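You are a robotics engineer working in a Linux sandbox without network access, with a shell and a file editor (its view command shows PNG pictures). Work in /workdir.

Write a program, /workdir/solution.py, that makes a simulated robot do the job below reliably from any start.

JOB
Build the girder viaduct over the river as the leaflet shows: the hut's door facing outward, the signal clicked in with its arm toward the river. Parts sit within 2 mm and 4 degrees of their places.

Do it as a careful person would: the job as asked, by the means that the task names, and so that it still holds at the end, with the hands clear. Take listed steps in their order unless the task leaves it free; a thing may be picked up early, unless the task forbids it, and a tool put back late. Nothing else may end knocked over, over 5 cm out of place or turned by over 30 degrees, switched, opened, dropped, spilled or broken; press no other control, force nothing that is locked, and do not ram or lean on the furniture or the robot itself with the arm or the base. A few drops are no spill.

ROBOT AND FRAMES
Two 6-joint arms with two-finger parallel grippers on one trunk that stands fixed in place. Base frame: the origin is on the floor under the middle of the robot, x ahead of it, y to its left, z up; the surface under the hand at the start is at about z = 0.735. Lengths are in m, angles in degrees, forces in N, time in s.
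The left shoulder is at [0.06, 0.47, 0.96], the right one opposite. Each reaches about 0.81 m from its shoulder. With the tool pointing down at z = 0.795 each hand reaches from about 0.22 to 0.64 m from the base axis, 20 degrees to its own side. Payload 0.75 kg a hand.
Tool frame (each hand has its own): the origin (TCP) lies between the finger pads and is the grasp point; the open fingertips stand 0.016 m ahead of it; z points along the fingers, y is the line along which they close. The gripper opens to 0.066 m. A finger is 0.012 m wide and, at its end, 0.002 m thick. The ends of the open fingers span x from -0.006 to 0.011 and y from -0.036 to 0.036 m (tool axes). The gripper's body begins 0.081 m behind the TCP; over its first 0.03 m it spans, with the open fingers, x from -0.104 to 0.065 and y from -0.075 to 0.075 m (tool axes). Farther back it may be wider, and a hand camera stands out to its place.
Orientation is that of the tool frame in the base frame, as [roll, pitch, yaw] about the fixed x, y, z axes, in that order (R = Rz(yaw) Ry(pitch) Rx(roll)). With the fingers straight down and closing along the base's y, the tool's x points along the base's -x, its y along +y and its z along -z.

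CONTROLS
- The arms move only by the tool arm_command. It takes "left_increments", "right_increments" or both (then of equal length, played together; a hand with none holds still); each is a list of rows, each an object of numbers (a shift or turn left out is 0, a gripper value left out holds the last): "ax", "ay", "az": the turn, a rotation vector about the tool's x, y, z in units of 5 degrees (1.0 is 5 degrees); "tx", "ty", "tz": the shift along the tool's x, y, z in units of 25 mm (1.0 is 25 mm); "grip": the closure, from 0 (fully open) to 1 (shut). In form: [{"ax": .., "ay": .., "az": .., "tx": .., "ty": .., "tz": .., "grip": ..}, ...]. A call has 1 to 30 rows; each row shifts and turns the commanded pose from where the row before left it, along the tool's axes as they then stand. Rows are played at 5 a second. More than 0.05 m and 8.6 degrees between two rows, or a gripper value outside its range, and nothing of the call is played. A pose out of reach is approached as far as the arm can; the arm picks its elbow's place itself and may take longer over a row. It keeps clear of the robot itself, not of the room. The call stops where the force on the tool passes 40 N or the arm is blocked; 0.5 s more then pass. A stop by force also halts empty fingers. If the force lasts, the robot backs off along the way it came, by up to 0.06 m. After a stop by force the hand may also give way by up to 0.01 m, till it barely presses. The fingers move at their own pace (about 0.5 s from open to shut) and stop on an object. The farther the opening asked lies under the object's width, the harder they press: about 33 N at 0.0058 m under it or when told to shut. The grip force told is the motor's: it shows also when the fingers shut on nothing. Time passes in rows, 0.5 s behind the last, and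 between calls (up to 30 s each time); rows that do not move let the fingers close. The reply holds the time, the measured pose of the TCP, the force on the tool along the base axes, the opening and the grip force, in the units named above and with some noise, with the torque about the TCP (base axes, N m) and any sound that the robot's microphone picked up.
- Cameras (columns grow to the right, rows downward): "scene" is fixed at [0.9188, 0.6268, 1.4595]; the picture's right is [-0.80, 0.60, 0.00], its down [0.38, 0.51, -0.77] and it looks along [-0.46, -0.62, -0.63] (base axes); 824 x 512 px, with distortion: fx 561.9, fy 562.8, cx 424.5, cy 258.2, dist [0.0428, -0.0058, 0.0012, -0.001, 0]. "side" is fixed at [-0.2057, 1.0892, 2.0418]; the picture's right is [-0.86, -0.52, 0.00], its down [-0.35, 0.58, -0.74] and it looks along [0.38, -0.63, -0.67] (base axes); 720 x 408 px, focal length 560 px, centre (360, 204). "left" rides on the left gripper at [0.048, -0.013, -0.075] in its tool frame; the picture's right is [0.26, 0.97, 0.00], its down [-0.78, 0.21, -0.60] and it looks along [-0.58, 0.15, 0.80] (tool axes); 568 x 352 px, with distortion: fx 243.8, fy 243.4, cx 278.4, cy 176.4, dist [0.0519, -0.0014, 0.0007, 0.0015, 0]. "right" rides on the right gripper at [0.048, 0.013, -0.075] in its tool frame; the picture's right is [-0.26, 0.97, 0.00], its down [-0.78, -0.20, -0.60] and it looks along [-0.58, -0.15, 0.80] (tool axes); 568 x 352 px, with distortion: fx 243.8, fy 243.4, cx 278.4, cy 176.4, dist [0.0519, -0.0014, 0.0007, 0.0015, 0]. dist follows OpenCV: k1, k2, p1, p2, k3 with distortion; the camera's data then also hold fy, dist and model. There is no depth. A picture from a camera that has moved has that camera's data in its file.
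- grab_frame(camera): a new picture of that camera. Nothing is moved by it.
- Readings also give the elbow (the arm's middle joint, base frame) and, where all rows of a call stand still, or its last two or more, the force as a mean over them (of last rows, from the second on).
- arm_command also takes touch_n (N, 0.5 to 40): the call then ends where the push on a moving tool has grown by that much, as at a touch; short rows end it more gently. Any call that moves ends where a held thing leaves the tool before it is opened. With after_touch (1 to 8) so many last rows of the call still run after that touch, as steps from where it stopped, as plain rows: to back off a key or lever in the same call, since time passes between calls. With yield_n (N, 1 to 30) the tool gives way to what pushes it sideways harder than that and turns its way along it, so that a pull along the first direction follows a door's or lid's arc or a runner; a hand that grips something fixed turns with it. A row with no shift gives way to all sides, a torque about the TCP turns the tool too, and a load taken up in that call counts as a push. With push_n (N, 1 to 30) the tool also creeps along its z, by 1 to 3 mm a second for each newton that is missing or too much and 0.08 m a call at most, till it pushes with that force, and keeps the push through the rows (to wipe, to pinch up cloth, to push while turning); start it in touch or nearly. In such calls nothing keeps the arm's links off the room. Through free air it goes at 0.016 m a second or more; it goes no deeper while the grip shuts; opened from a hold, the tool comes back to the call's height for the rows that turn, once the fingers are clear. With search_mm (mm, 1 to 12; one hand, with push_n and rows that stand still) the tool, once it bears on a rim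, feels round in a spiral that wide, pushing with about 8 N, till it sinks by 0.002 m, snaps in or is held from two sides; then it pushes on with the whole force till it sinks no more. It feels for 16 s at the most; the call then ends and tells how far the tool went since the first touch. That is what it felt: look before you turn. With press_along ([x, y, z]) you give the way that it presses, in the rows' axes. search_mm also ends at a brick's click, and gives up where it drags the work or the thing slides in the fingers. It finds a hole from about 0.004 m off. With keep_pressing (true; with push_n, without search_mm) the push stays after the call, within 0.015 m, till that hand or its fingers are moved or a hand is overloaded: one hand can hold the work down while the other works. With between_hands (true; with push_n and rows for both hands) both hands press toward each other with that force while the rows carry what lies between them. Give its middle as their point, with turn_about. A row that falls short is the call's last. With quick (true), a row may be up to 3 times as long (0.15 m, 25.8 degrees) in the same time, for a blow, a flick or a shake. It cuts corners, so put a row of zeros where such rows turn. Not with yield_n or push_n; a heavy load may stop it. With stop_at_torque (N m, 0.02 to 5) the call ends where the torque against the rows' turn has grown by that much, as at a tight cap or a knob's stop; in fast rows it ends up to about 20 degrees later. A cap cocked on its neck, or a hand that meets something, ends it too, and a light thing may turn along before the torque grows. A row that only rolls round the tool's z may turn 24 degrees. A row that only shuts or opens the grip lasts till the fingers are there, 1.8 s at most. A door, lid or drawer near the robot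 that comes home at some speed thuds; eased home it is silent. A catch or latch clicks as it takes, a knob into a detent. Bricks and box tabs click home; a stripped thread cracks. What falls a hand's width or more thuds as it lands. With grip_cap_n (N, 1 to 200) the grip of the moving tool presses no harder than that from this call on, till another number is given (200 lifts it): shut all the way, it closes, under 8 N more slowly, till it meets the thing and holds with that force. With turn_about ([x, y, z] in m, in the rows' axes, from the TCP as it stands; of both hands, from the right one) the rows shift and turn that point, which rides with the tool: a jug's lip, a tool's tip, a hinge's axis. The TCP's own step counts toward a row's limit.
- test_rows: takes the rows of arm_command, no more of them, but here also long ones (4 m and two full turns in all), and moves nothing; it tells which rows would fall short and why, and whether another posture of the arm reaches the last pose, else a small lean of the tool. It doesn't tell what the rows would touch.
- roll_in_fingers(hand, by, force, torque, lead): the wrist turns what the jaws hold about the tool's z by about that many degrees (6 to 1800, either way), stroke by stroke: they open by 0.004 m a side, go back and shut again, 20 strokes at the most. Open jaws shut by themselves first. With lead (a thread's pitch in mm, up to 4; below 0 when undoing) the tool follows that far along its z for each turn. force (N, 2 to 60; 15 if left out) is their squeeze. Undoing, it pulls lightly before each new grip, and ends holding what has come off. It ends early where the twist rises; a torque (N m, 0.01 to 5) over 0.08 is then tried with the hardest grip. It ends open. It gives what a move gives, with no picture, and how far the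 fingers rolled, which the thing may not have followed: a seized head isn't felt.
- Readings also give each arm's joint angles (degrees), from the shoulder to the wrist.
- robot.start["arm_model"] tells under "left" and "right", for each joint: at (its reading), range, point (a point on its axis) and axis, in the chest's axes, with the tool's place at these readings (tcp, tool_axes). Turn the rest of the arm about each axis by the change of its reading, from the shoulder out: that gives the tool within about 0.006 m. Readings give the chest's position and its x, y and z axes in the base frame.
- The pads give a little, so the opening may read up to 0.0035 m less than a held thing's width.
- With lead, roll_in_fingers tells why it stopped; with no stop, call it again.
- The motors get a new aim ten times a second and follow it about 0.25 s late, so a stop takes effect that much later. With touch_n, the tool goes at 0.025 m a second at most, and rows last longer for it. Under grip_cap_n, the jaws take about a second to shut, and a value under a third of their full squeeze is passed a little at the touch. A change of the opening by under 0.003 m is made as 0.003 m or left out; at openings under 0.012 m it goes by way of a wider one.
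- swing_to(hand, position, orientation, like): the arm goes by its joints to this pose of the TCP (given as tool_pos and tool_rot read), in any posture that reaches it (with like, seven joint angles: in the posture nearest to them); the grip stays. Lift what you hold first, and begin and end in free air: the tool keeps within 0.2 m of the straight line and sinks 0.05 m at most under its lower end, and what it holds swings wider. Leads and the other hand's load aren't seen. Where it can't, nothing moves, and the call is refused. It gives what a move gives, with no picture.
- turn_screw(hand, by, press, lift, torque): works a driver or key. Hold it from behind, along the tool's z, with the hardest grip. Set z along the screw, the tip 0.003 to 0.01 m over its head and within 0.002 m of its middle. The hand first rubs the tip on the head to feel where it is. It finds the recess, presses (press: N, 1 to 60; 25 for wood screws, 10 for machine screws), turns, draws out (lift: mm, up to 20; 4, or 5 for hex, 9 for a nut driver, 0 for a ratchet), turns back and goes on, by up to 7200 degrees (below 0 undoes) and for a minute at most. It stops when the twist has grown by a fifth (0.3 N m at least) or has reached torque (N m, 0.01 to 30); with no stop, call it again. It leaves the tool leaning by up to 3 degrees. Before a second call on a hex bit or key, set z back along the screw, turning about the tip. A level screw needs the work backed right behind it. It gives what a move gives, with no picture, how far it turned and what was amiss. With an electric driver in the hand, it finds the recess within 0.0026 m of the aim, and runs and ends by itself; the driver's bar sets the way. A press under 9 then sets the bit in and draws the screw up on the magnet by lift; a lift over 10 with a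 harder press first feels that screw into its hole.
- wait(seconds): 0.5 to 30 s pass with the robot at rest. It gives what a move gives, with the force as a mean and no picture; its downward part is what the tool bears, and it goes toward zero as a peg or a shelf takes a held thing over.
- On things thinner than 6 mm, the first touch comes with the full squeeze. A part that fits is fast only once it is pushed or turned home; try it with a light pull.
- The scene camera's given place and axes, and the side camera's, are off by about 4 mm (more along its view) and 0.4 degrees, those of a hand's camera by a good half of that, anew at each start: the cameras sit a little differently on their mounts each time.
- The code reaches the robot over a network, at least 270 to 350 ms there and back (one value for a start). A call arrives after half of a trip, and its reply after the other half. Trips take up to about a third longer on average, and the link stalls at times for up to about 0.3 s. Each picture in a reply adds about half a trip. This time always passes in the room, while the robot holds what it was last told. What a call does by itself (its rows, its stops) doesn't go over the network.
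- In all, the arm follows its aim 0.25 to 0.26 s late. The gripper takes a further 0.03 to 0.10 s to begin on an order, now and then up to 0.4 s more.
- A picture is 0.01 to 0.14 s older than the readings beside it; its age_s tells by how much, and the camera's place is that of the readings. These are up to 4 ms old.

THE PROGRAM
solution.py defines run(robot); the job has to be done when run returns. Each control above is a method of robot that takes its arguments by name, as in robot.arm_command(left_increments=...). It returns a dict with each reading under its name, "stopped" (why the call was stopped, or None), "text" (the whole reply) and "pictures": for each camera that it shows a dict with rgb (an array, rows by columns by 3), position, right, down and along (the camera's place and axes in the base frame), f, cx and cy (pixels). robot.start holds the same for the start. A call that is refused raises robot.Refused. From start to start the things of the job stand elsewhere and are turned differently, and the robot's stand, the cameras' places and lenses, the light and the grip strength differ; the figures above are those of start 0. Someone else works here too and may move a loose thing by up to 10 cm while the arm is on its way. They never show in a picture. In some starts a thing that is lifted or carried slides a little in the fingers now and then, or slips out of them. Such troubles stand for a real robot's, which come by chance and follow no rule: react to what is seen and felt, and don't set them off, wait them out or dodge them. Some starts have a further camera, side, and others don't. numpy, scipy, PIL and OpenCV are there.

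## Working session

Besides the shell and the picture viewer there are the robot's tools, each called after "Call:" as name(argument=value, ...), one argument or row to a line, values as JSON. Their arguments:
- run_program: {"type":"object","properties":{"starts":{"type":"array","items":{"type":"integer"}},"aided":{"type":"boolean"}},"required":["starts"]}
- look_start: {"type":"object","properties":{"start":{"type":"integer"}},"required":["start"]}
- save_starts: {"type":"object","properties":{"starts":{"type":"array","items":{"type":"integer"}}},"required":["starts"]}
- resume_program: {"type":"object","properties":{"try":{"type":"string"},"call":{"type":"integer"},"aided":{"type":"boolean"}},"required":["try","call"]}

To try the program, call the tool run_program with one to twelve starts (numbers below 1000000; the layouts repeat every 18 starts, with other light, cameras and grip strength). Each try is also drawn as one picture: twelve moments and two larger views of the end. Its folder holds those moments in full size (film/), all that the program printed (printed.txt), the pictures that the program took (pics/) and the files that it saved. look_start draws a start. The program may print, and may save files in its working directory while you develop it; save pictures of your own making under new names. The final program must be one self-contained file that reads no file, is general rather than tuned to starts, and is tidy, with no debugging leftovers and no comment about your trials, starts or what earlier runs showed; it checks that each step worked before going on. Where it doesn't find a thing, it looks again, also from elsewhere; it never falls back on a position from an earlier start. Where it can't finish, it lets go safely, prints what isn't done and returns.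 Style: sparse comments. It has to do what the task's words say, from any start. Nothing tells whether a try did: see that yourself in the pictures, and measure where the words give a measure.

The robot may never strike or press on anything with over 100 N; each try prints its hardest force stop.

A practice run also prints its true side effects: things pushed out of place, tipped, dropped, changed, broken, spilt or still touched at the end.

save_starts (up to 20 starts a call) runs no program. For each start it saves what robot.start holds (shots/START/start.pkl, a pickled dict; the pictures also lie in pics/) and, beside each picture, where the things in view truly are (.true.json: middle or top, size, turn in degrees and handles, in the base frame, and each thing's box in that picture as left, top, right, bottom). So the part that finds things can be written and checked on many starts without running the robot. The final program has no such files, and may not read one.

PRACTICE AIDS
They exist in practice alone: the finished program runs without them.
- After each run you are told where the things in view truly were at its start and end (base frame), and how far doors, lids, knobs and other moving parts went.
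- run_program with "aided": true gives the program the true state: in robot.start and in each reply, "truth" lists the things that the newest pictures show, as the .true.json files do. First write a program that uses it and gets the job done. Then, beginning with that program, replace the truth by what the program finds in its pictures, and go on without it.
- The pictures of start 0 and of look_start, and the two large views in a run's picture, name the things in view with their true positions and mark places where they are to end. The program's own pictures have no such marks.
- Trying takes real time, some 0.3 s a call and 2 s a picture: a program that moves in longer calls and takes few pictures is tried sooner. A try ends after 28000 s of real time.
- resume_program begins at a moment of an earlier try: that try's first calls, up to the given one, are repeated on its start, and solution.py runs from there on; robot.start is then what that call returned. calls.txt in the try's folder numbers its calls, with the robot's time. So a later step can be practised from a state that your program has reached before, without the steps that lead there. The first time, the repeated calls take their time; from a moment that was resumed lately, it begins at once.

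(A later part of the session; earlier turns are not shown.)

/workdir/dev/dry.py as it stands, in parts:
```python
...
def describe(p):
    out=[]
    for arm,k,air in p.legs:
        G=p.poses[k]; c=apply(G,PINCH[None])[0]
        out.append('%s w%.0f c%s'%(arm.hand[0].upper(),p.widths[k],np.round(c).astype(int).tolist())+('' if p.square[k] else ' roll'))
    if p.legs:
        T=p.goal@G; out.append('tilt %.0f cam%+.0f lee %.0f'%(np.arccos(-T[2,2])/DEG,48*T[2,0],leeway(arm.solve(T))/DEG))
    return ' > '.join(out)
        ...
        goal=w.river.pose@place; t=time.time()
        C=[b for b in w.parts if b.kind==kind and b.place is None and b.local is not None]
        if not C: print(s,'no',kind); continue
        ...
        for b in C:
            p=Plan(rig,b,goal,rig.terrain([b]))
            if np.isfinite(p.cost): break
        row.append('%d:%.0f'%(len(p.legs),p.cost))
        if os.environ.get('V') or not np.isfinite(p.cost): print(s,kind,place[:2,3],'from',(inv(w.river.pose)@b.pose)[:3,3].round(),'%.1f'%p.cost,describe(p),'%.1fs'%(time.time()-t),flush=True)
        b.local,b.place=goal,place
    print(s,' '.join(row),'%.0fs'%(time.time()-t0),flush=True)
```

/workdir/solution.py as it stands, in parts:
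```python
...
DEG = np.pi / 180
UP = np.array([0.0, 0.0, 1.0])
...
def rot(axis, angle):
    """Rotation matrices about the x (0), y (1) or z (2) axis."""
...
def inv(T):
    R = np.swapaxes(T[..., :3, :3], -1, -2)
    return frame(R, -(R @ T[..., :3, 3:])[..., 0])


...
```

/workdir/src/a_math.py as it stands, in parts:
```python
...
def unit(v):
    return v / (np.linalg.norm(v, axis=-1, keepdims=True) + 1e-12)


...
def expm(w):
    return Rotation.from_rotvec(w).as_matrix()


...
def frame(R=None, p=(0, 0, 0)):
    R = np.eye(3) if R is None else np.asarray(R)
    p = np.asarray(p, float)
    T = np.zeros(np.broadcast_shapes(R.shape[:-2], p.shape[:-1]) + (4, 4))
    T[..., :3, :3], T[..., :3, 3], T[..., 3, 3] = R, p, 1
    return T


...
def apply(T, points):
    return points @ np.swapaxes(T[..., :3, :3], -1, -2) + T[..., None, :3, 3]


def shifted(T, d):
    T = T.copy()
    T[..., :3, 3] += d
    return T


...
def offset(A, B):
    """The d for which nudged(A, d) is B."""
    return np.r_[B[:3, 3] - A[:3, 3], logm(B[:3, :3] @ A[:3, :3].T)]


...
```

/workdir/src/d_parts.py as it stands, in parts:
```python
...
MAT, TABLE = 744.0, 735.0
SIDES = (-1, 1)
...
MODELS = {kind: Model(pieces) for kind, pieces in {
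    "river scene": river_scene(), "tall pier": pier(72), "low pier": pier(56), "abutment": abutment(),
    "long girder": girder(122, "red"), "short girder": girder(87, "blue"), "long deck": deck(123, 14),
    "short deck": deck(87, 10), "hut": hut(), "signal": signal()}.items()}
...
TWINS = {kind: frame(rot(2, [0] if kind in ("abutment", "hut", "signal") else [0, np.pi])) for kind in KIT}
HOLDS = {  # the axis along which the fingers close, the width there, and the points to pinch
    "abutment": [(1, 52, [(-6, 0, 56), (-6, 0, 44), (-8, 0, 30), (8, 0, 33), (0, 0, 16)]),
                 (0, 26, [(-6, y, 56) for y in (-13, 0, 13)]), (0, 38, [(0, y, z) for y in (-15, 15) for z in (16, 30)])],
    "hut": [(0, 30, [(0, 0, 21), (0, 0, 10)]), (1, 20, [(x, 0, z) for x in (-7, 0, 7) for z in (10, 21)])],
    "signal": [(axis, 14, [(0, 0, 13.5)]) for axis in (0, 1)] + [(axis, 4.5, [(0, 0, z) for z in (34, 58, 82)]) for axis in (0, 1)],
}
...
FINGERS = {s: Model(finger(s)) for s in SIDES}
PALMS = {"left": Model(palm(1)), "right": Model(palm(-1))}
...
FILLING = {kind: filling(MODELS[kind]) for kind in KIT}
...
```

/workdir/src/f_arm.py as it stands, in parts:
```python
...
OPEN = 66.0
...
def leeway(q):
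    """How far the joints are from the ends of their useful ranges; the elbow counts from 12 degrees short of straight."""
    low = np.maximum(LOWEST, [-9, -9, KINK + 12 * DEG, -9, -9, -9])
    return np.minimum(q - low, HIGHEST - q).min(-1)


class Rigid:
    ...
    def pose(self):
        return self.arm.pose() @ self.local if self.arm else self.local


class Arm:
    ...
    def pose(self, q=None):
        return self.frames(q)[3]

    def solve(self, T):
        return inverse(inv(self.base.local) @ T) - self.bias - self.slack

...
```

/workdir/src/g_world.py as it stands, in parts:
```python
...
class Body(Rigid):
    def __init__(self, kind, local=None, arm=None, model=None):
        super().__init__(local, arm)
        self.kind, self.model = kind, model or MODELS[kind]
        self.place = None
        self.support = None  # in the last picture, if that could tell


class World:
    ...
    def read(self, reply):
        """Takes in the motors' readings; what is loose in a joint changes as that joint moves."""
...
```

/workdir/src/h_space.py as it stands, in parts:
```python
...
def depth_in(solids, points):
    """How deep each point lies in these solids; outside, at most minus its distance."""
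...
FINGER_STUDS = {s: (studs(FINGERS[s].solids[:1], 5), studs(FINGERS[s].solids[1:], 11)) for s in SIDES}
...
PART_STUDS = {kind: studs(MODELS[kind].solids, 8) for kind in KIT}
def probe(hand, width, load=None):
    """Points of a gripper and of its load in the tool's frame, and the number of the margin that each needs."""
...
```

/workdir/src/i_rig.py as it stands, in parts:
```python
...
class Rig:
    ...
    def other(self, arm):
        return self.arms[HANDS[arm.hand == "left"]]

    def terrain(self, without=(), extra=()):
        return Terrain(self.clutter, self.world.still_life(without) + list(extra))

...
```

```bash
cd /workdir && cp -r src /tmp/src_ctx4 && cat > src/k_plan.py <<'EOF'


# ---------------------------------------------------------------- planning

PINCH = np.array([3.4, 0, 15.0])  # where the fingers bear on a part, in the tool's frame
RUN_UP = 36.0
GAPS = (7.0, 4.0)  # between an open finger and the part
PASS = 9.0  # the cost of a change of hands
GRASPS = {}


def backed(T, distance):
    return shifted(T, -distance * T[..., :3, 2])


def leaned(T, pivots, angle):
    """These tool poses, tipped sideways about these points."""
    R = expm(unit(np.cross(UP, T[:, :3, 1])) * angle)
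    return frame(R, pivots - (R @ pivots[..., None])[..., 0]) @ T


def gripper_solids(hand, width):
    return np.concatenate([FINGERS[s].solids + (0, s * width / 2, 0) for s in SIDES] + [PALMS[hand].solids])


def overlap(kind, G, opening):
    """How deep a gripper in these poses on a part reaches into it."""
    bulk = MODELS[kind].solids[np.ptp(MODELS[kind].solids, axis=1).min(1) > 1.4]
    tips = np.concatenate([FINGER_STUDS[s][0][::2] + (0, s * opening / 2, 0) for s in SIDES])
    marks = PART_STUDS[kind][::1 + len(PART_STUDS[kind]) // 130]
    return np.maximum(depth_in(bulk, apply(G, tips)).max(1), depth_in(gripper_solids("left", opening), apply(inv(G), marks)).max(1))


def grasps(kind):
    """Poses of the tool on a part that hold it and can be backed out of, with their widths and costs."""
    if kind not in GRASPS:
        centre, found = FILLING[kind].mean(0), []
        for axis, width, points in HOLDS[kind]:
            angle, k = np.array(list(itertools.product(range(0, 360, 10), range(len(points))))).T
            R = np.roll(np.eye(3), axis - 1, 0) @ rot(1, angle * DEG)
            R, pinch = np.r_[R, R @ rot(2, np.pi)], np.array(points, float)[np.tile(k, 2)]
            G = frame(R, pinch - R @ PINCH)
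            for back, opening, depth in ((0, width, 1.3), (12, width + 8, -1), (24, width + 8, -1)):
                free = overlap(kind, backed(G, back), opening) < depth
                G, pinch = G[free], pinch[free]
            lever = np.linalg.norm((pinch - centre) * (1, 1, 0.3), axis=1)
            found.append((G, np.full(len(G), width), (lever / 22) ** 2 + (width > 50) + 2 * (width < 6)))
        GRASPS[kind] = [np.concatenate(column) for column in zip(*found)]
    return GRASPS[kind]


def strain(arm, T):
    """The cost of taking these tool poses, by how near the joints come to their limits."""
    q = arm.solve(T)
    room = leeway(q) / DEG
    return np.where(room > 0, 3 * np.maximum(1 - room / 18, 0) ** 2 + 2 * np.maximum(5 - room, 0) + (q[..., 3] / 1.5) ** 2, np.inf)


def access(arm, T, widths, terrain):
    """The cost of reaching into these tool poses and of lifting from them, and the gap that the open fingers can have."""
    cost = np.max([strain(arm, U) for U in (T, backed(T, RUN_UP), shifted(T, RUN_UP * UP))], 0)
    gap = np.full(len(T), GAPS[0])
    for width in np.unique(widths):
        k = np.nonzero(np.isfinite(cost) & (widths == width))[0]

        def free(k, spare, extra):
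            points, levels = probe(arm.hand, width + 2 * spare)
            ok = np.ones(len(k), bool)
            for back, more in ((0, 0), (0.4 * RUN_UP, 0), (RUN_UP, 1)):
                ok[ok] = terrain.room(backed(T[k[ok]], back), points, levels + np.where(levels, extra, 0) + more) > 0
            return ok

        tight = k[~free(k, GAPS[0], 0)]
        gap[tight] = GAPS[1]
        cost[tight] += np.where(free(tight, GAPS[1], 0), 4, np.inf)
        k = np.setdiff1d(k, tight)
        for extra, price in ((1, 2), (2, 0.7)):
            ok = free(k, GAPS[0], extra)
            cost[k[~ok]] += price
            k = k[ok]
    return cost, gap


class Reach:
    """For each grasp the best way in which an arm can bring it to a part at this pose, leaning sideways if it has to."""

    def __init__(self, arm, kind, pose, poses, widths, terrain, picking):
        self.tools = straight = pose @ poses
        self.cost, self.gaps = access(arm, straight, widths, terrain)
        pivots = apply(straight, PINCH[None])[:, 0] if picking else np.tile(pose[:3, 3], (len(poses), 1))
        self.tools = straight.copy()
        for lean in (6, -6, 12, -12, 19, -19, 26, -26) if picking else (3, -3, 6, -6):
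            price = abs(lean) * (0.4 if picking else 1)
            k = np.nonzero(self.cost > price + 2)[0]
            if not len(k):
                break
            T = leaned(straight[k], pivots[k], lean * DEG)
            cost, gaps = access(arm, T, widths[k], terrain)
            for i in np.nonzero(cost + price < self.cost[k])[0]:
                fingers = inv(pose) @ np.array([backed(T[i], back) for back in (0, 12)])
                if not picking or overlap(kind, fingers, min(widths[k[i]] + 2 * gaps[i], OPEN)).max() < -2:
                    self.cost[k[i]], self.gaps[k[i]], self.tools[k[i]] = cost[i] + price, gaps[i], T[i]


class Plan:
    """The cheapest way to take a part from where it is to one of some goals, passing it from hand to hand as often as needed."""

    def __init__(self, rig, body, goals, terrain, passes=3):
        self.rig, self.body, self.terrain, self.air = rig, body, terrain, None
        self.poses, self.widths, self.costs = grasps(body.kind)
        if body.arm:
            self.poses, self.widths = np.r_[self.poses, [inv(body.local)]], np.r_[self.widths, body.arm.gripped]
            self.costs = np.r_[self.costs, 0]
        self.picks, self.ends, layer = {}, {}, {}
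        for arm in rig.arms.values():
            if body.arm:
                cost = np.r_[np.full(len(self.costs) - 1, np.inf), 0 if arm is body.arm else np.inf]
            else:
                self.picks[arm] = Reach(arm, body.kind, body.pose, self.poses, self.widths, terrain, True)
                cost = self.picks[arm].cost + 0.3 * self.costs + self.grudge(arm, "take")
            layer[arm] = cost, [[(arm, k, None)] for k in range(len(cost))]
        self.cost, self.legs = np.inf, []
        for count in range(passes + 1):
            for arm, (so_far, legs) in layer.items():
                k = np.nonzero(so_far < self.cost)[0]
                for goal in goals if len(k) else ():
                    end = Reach(arm, body.kind, goal, self.poses[k], self.widths[k], terrain, False)
                    total = so_far[k] + end.cost + (self.costs + self.grudge(arm, "set"))[k]
                    i = total.argmin()
                    if total[i] < self.cost:
                        self.cost, self.legs, self.gap = total[i], legs[k[i]], end.gaps[i]
                        self.goal, self.end = goal, end.tools[i] @ inv(self.poses[k[i]])
            if self.cost < PASS * (count + 1) + 3 or count == passes:
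                break
            layer = {rig.other(arm): self.passed(arm, *state) for arm, state in layer.items()}

    def grudge(self, arm, deed):
        """A cost for grasps like those with which this deed has failed before."""
        failed = [G for a, d, G in self.body.failures if a is arm and d == deed]
        return sum((7 * (np.abs((self.poses - G)[:, :3] * (1, 1, 1, 0.03)).max((1, 2)) < 0.25) for G in failed), 0 * self.costs)

    def meetings(self):
        """Poses of the part between the two shoulders, over the mat, at which it could change hands."""
        front = self.rig.world.board.pose[0, 3] - 150
        places = [(x, y, MAT + z) for x, y, z in ((front, 0, 100), (front, -90, 120), (front, 90, 120), (front - 20, 0, 170))]
        R = Rotation.random(1200, random_state=1).as_matrix()
        air = frame(R, np.tile(places, (300, 1)) - R @ self.body.model.middle)
        return air[self.terrain.room(air, PART_STUDS[self.body.kind], np.array(4)) > 0]

    def aloft(self, arm, k):
        """For each meeting and each of these grasps, the cost of holding the part there."""
        cost = np.zeros((len(self.air), len(k)), np.float32)
        bulk = PALMS[arm.hand].solids.reshape(-1, 3)
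        for n in np.array_split(np.arange(len(self.air)), 1 + len(k) // 40):
            T = self.air[n, None] @ self.poses[k]
            own = np.maximum(strain(arm, T), strain(arm, backed(T, RUN_UP))) + 0.01 * (self.air[n, None, 2, 3] - MAT)
            ok = np.isfinite(own)
            own[ok] += np.where(self.terrain.room(backed(T[ok], 15), bulk, np.array(4)) > 0, 0, np.inf)
            cost[n] = own
        return cost

    def passed(self, giver, so_far, legs):
        """The cost of each grasp of the other hand after one more pass, and the legs that lead to it."""
        taker = self.rig.other(giver)
        best, ways = np.full(len(so_far), np.inf), [None] * len(so_far)
        sources = []
        for k in np.argsort(so_far)[:min(600, np.isfinite(so_far).sum())]:
            apart = np.abs((self.poses[sources] - self.poses[k])[:, :3] * (1, 1, 1, 0.03)).max((1, 2), initial=0)
            if len(sources) < 70 and (apart > 0.25).all():
                sources.append(k)
        if not sources:
            return best, ways
        takes = np.arange(len(grasps(self.body.kind)[0]))
        if self.air is None:
            self.air = self.meetings()
            self.holding = {arm: self.aloft(arm, np.arange(len(self.poses))) for arm in (giver, taker)}
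        fee = PASS + 0.3 * self.costs[takes] + self.grudge(taker, "pass")[takes]
        for k in sources:
            both = self.holding[taker][:, takes] + self.holding[giver][:, k, None]
            total = so_far[k] + fee + both.min(0, initial=np.inf)
            n = np.nonzero((total < best[takes]) & (self.poses[takes, :3, 2] @ self.poses[k, :3, 2] < 0.4))[0]
            apart = self.apart(giver, k, n)
            total[n] += np.where(apart > 5, 0.3 * np.maximum(14 - apart, 0), np.inf)
            for i in n[total[n] < best[n]]:
                best[i], ways[i] = total[i], legs[k] + [(taker, i, self.air[both[:, i].argmin()])]
        return best, ways

    def apart(self, giver, k, takes):
        """The least distance between the grippers when a part goes from one of these grasps to the others."""
        least = np.full(len(takes), 99.0)
        for width in np.unique(self.widths[takes]):
            for giving, taking in ((0, 2 * GAPS[0]), (2 * GAPS[0], 0)):
                n = np.nonzero((self.widths[takes] == width) & (least > 5))[0]
                points = apply(inv(self.poses[k]) @ self.poses[takes[n]], probe(self.rig.other(giver).hand, width + taking)[0][::4])
                solids = gripper_solids(giver.hand, self.widths[k] + giving)
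                near = ((points > solids.min((0, 1)) - 15) & (points < solids.max((0, 1)) + 15)).all(2)
                distance = np.full(near.shape, 99.0)
                distance[near] = -depth_in(solids, points[near])
                least[n] = np.minimum(least[n], distance.min(1))
        return least
EOF
python - <<'EOF'
def sub(f,a,b,n=1):
    s=open(f).read(); assert a in s,(f,a); open(f,'w').write(s.replace(a,b,n))
sub('/workdir/src/k_plan.py','''        self.tools = straight = pose @ poses
''','''        straight = pose @ poses
''')
sub('/workdir/src/g_world.py','''        self.place = None
''','''        self.step = None  # of the leaflet, once it is built in
        self.last = None  # where it was when it went missing
        self.failures = []
''')
f='/workdir/dev/dry.py'
sub(f,"+('' if p.square[k] else ' roll'))",")")
sub(f,"T=p.goal@G; out.append('tilt %.0f cam%+.0f lee %.0f'%(","a0,k0,_=p.legs[0]; T=p.end@G; out.append('lean %.0f/%.0f tilt %.0f cam%+.0f lee %.0f'%(np.linalg.norm(offset(p.picks[a0].tools[k0],p.body.pose@p.poses[k0])[3:])/DEG,np.linalg.norm(offset(p.end,p.goal)[3:])/DEG,")
sub(f,"b.place is None","b.step is None"); sub(f,"b.local,b.place=goal,place","b.local,b.step=goal,1"); sub(f,"Plan(rig,b,goal,","Plan(rig,b,goal@TWINS[kind],")
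sub(f,"if os.environ.get('V') or not np.isfinite(p.cost)","if p.cost>float(os.environ.get('V',1e5))")
EOF
export OMP_NUM_THREADS=1; (V=19 python dev/dry.py 0 1 2 3 4 5 6 7 8 > /tmp/dryA.txt 2>&1 &  V=19 python dev/dry.py 9 10 11 12 13 14 15 16 17 > /tmp/dryB.txt 2>&1; wait); cat /tmp/dryA.txt /tmp/dryB.txt
```

```text
0 tall pier [-62.   0.] from [-475. -103.    2.] 31.6 L w52 c[0, 0, 66] > R w20 c[0, -11, 18] > L w28 c[0, 0, 65] > lean 0/6 tilt 50 cam+37 lee 6 5.4s
0 short girder [-106.8   14. ] from [285. 116.   0.] inf  48.8s
0 long deck [0. 0.] from [-293. -163.    0.] 19.1 L w44 c[0, 0, 6] > R w44 c[36, 0, 6] > lean 0/0 tilt 50 cam-37 lee 5 4.1s
0 hut [-158.  -47.] from [-262.  121.   -0.] 28.6 L w20 c[-7, 0, 21] > R w20 c[7, 0, 10] > L w30 c[0, 0, 21] > lean 0/0 tilt 40 cam-31 lee 22 4.7s
0 3:32 2:12 2:16 1:0 1:17 1:8 0:inf 1:7 1:3 1:2 2:19 2:17 1:1 3:29 2:13 84s
1 hut [-158.  -47.] from [-223.  -17.   -0.] 27.7 L w30 c[0, 0, 21] > R w20 c[0, 0, 10] > L w30 c[0, 0, 21] > lean 0/0 tilt 20 cam-16 lee 25 5.0s
1 1:0 1:12 2:13 1:0 1:1 1:2 1:0 1:1 1:2 1:1 1:1 1:12 1:0 3:28 2:12 17s
2 1:0 1:5 2:14 1:3 1:3 1:2 1:1 1:2 1:2 1:3 1:1 2:12 1:1 1:1 2:12 12s
3 1:0 1:2 2:16 1:0 1:0 1:5 1:1 1:1 1:0 1:1 1:0 2:14 1:0 1:0 1:5 9s
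4 1:0 1:1 2:13 1:0 1:0 1:2 1:0 1:1 1:1 1:3 1:0 2:13 1:0 1:0 1:5 10s
5 1:0 1:2 2:14 1:0 1:0 1:1 1:0 1:1 1:0 1:2 1:1 2:14 1:0 1:0 1:5 10s
6 1:0 1:3 2:14 1:0 1:0 1:1 1:1 1:1 1:1 1:2 1:0 2:14 1:1 1:1 1:4 9s
7 abutment [158.   0.] from [475. 115.  10.] 23.3 R w52 c[0, 0, 16] > L w26 c[-6, -13, 56] > R w26 c[-6, 13, 56] > lean 0/0 tilt 20 cam-16 lee 31 5.7s
7 1:0 1:7 2:13 3:23 1:1 1:1 1:0 1:1 1:0 1:1 1:2 1:11 1:0 1:1 2:12 16s
8 1:0 2:13 2:12 1:0 1:0 1:1 1:3 1:1 1:0 1:1 1:2 1:2 1:0 1:0 1:10 8s
9 1:1 2:12 2:15 1:6 1:8 1:6 1:2 1:1 1:0 1:2 1:3 2:13 1:1 1:0 2:12 16s
10 1:0 2:12 2:14 1:0 1:6 1:5 1:1 1:1 1:1 1:3 1:3 2:13 1:0 1:1 2:12 13s
11 abutment [158.   0.] from [316. 112.   0.] 29.2 R w52 c[8, 0, 33] > L w38 c[0, 15, 16] > R w26 c[-6, 13, 56] > lean 0/0 tilt 60 cam-42 lee 6 4.1s
11 short girder [106.8  14. ] from [ 103. -195.    0.] inf  30.1s
11 short deck [106.8   0. ] from [362. -76.   0.] 45.1 R w44 c[-11, 0, 6] > L w44 c[22, 0, 6] > R w44 c[0, 0, 6] > L w44 c[33, 0, 6] > lean 0/3 tilt 40 cam+31 lee 5 5.0s
11 hut [-158.  -47.] from [-444.  -91.    6.] 28.0 L w20 c[-7, 0, 21] > R w20 c[7, 0, 10] > L w30 c[0, 0, 21] > lean 0/0 tilt 20 cam+16 lee 19 5.5s
11 1:0 1:1 2:17 3:29 1:3 1:2 1:0 1:1 0:inf 2:18 1:1 1:10 4:45 3:28 1:6 53s
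12 1:0 1:1 2:16 1:1 1:0 1:1 1:0 1:1 1:10 1:4 1:3 2:13 1:4 1:1 1:5 10s
13 1:0 1:2 2:13 1:0 1:0 1:1 1:0 1:1 1:0 1:1 1:0 2:13 1:0 1:1 1:5 10s
14 short deck [-106.8    0. ] from [327. 101.   0.] 24.6 R w44 c[-33, 0, 6] > L w44 c[0, 0, 6] > lean 0/0 tilt 40 cam+31 lee 28 3.3s
14 1:0 1:1 2:14 1:3 1:0 1:11 1:0 1:1 1:5 1:2 1:0 2:25 1:7 1:0 1:4 9s
15 long girder [  0. -14.] from [-2. 90.  0.] 19.6 R w8 c[36, 0, 11] > lean 0/0 tilt 30 cam+24 lee 27 3.6s
15 1:8 2:12 2:13 1:0 1:1 1:20 1:1 1:3 1:0 1:5 1:3 1:2 1:0 1:2 2:13 15s
16 1:1 2:15 2:12 1:0 1:0 1:1 1:3 1:1 1:0 1:1 2:16 1:4 1:0 1:0 2:13 13s
17 1:0 1:10 2:16 1:0 1:2 1:8 1:0 1:1 1:2 1:2 1:1 2:12 1:1 1:8 2:12 11s
```

```bash
cd /workdir && python - <<'EOF'
def sub(f,a,b,n=1):
    s=open(f).read(); assert a in s,(f,a); open(f,'w').write(s.replace(a,b,n))
sub('/workdir/src/k_plan.py','''        for lean in (6, -6, 12, -12, 19, -19, 26, -26) if picking else (3, -3, 6, -6):
            price = abs(lean) * (0.4 if picking else 1)
''','''        leans = (6, 12, 19, 26) if picking else (4, 8, 12, 16) if "girder" in kind else (3, 6)
        for lean in np.outer(leans, SIDES).ravel():
            price = abs(lean) * (0.4 if picking or "girder" in kind else 1)
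''')
EOF
export OMP_NUM_THREADS=1; (V=0 python dev/dry.py 0 > /tmp/dryA.txt 2>&1 &  V=0 python dev/dry.py 11 > /tmp/dryB.txt 2>&1; wait); cat /tmp/dryA.txt /tmp/dryB.txt | cut -c1-210
```

```text
0 tall pier [-62.   0.] from [-475. -103.    2.] 31.6 L w52 c[0, 0, 66] > R w20 c[0, -11, 18] > L w28 c[0, 0, 65] > lean 0/6 tilt 50 cam+37 lee 6 4.8s
0 low pier [62.  0.] from [-367.    3.    0.] 12.4 L w28 c[0, 0, 49] > R w20 c[0, -11, 18] > lean 0/0 tilt 50 cam-37 lee 17 1.9s
0 abutment [-158.    0.] from [240.  30.   0.] 16.1 R w52 c[-6, 0, 56] > L w38 c[0, -15, 30] > lean 0/0 tilt 70 cam-45 lee 15 3.6s
0 abutment [158.   0.] from [352. -33.   0.] 0.2 R w26 c[-6, 0, 56] > lean 0/0 tilt 10 cam+8 lee 17 0.2s
0 long girder [ 0. 14.] from [  -0. -160.    0.] 8.1 R w8 c[12, 0, 11] > lean 0/16 tilt 34 cam-23 lee 7 0.6s
0 long girder [  0. -14.] from [  -0. -112.    0.] 6.0 R w8 c[12, 0, 11] > lean 0/8 tilt 31 cam+24 lee 9 0.3s
0 short girder [-106.8   14. ] from [-288. -103.    0.] 8.7 L w8 c[0, 0, 11] > lean 0/16 tilt 34 cam-23 lee 6 0.6s
0 short girder [-106.8  -14. ] from [-101. -203.    0.] 6.1 L w8 c[0, 0, 11] > lean 0/8 tilt 31 cam+24 lee 8 0.3s
0 short girder [106.8  14. ] from [285. 116.   0.] 16.4 R w8 c[0, 0, 11] > lean 26/8 tilt 21 cam-16 lee 11 3.0s
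0 short girder [106.8 -14. ] from [ 105. -186.    0.] 1.2 R w8 c[0, 0, 11] > lean 0/0 tilt 20 cam+16 lee 11 0.3s
0 long deck [0. 0.] from [-293. -163.    0.] 19.1 L w44 c[0, 0, 6] > R w44 c[36, 0, 6] > lean 0/0 tilt 50 cam-37 lee 5 3.5s
0 short deck [-106.8    0. ] from [ 278. -133.    0.] 16.8 R w44 c[0, 0, 5] > L w44 c[-33, 0, 6] > lean 0/0 tilt 50 cam-37 lee 6 3.3s
0 short deck [106.8   0. ] from [ 362. -161.    0.] 1.3 R w44 c[0, 0, 6] > lean 0/0 tilt 30 cam+24 lee 11 0.2s
0 hut [-158.  -47.] from [-262.  121.   -0.] 28.6 L w20 c[-7, 0, 21] > R w20 c[7, 0, 10] > L w30 c[0, 0, 21] > lean 0/0 tilt 40 cam-31 lee 22 4.9s
0 signal [158. -47.] from [-240.  -65.    0.] 13.4 L w4 c[0, 0, 82] > R w14 c[0, 0, 14] > lean 0/0 tilt 50 cam+37 lee 14 3.0s
0 3:32 2:12 2:16 1:0 1:8 1:6 1:9 1:6 1:16 1:1 2:19 2:17 1:1 3:29 2:13 30s
11 tall pier [-62.   0.] from [-311.  -70.    0.] 0.3 L w28 c[0, 0, 65] > lean 0/0 tilt 10 cam+8 lee 16 0.5s
11 low pier [62.  0.] from [-378.   71.    0.] 0.8 L w28 c[0, 0, 49] > lean 0/0 tilt 40 cam-31 lee 14 0.4s
11 abutment [-158.    0.] from [243.  29.   0.] 17.5 R w26 c[-6, -13, 56] > L w52 c[-8, 0, 30] > lean 0/0 tilt 60 cam+42 lee 9 3.1s
11 abutment [158.   0.] from [316. 112.   0.] 29.2 R w52 c[8, 0, 33] > L w38 c[0, 15, 16] > R w26 c[-6, 13, 56] > lean 0/0 tilt 60 cam-42 lee 6 4.0s
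11 long girder [ 0. 14.] from [   0. -160.    0.] 2.8 L w8 c[0, 0, 11] > lean 0/4 tilt 30 cam-24 lee 9 0.6s
11 long girder [  0. -14.] from [   0. -112.    0.] 2.1 L w8 c[0, 0, 11] > lean 0/0 tilt 20 cam+16 lee 10 0.2s
11 short girder [-106.8   14. ] from [-361. -195.    0.] 0.3 L w8 c[0, 0, 11] > lean 0/0 tilt 20 cam+16 lee 13 0.6s
11 short girder [-106.8  -14. ] from [-140. -160.    0.] 0.7 L w8 c[0, 0, 11] > lean 0/0 tilt 10 cam+8 lee 19 0.2s
11 short girder [106.8  14. ] from [198. -97.   0.] 20.3 L w8 c[22, 0, 11] > lean 19/16 tilt 34 cam-23 lee 8 4.4s
11 short girder [106.8 -14. ] from [ 103. -195.    0.] 5.7 L w8 c[-11, 0, 11] > lean 0/8 tilt 31 cam+24 lee 7 0.3s
11 long deck [0. 0.] from [-280. -150.    0.] 0.9 L w44 c[0, 0, 6] > lean 0/0 tilt 40 cam-31 lee 12 0.5s
11 short deck [-106.8    0. ] from [ 275. -155.    0.] 9.8 L w44 c[-33, 0, 6] > lean 0/0 tilt 50 cam-37 lee 17 0.4s
11 short deck [106.8   0. ] from [362. -76.   0.] 45.1 R w44 c[-11, 0, 6] > L w44 c[22, 0, 6] > R w44 c[0, 0, 6] > L w44 c[33, 0, 6] > lean 0/3 tilt 40 cam+31 lee 5 5.1s
11 hut [-158.  -47.] from [-444.  -91.    6.] 28.0 L w20 c[-7, 0, 21] > R w20 c[7, 0, 10] > L w30 c[0, 0, 21] > lean 0/0 tilt 20 cam+16 lee 19 5.8s
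11 signal [158. -47.] from [-240.  -65.    0.] 5.9 L w4 c[0, 0, 82] > lean 0/0 tilt 50 cam-37 lee 6 0.4s
11 1:0 1:1 2:17 3:29 1:3 1:2 1:0 1:1 1:20 1:6 1:1 1:10 4:45 3:28 1:6 26s
```

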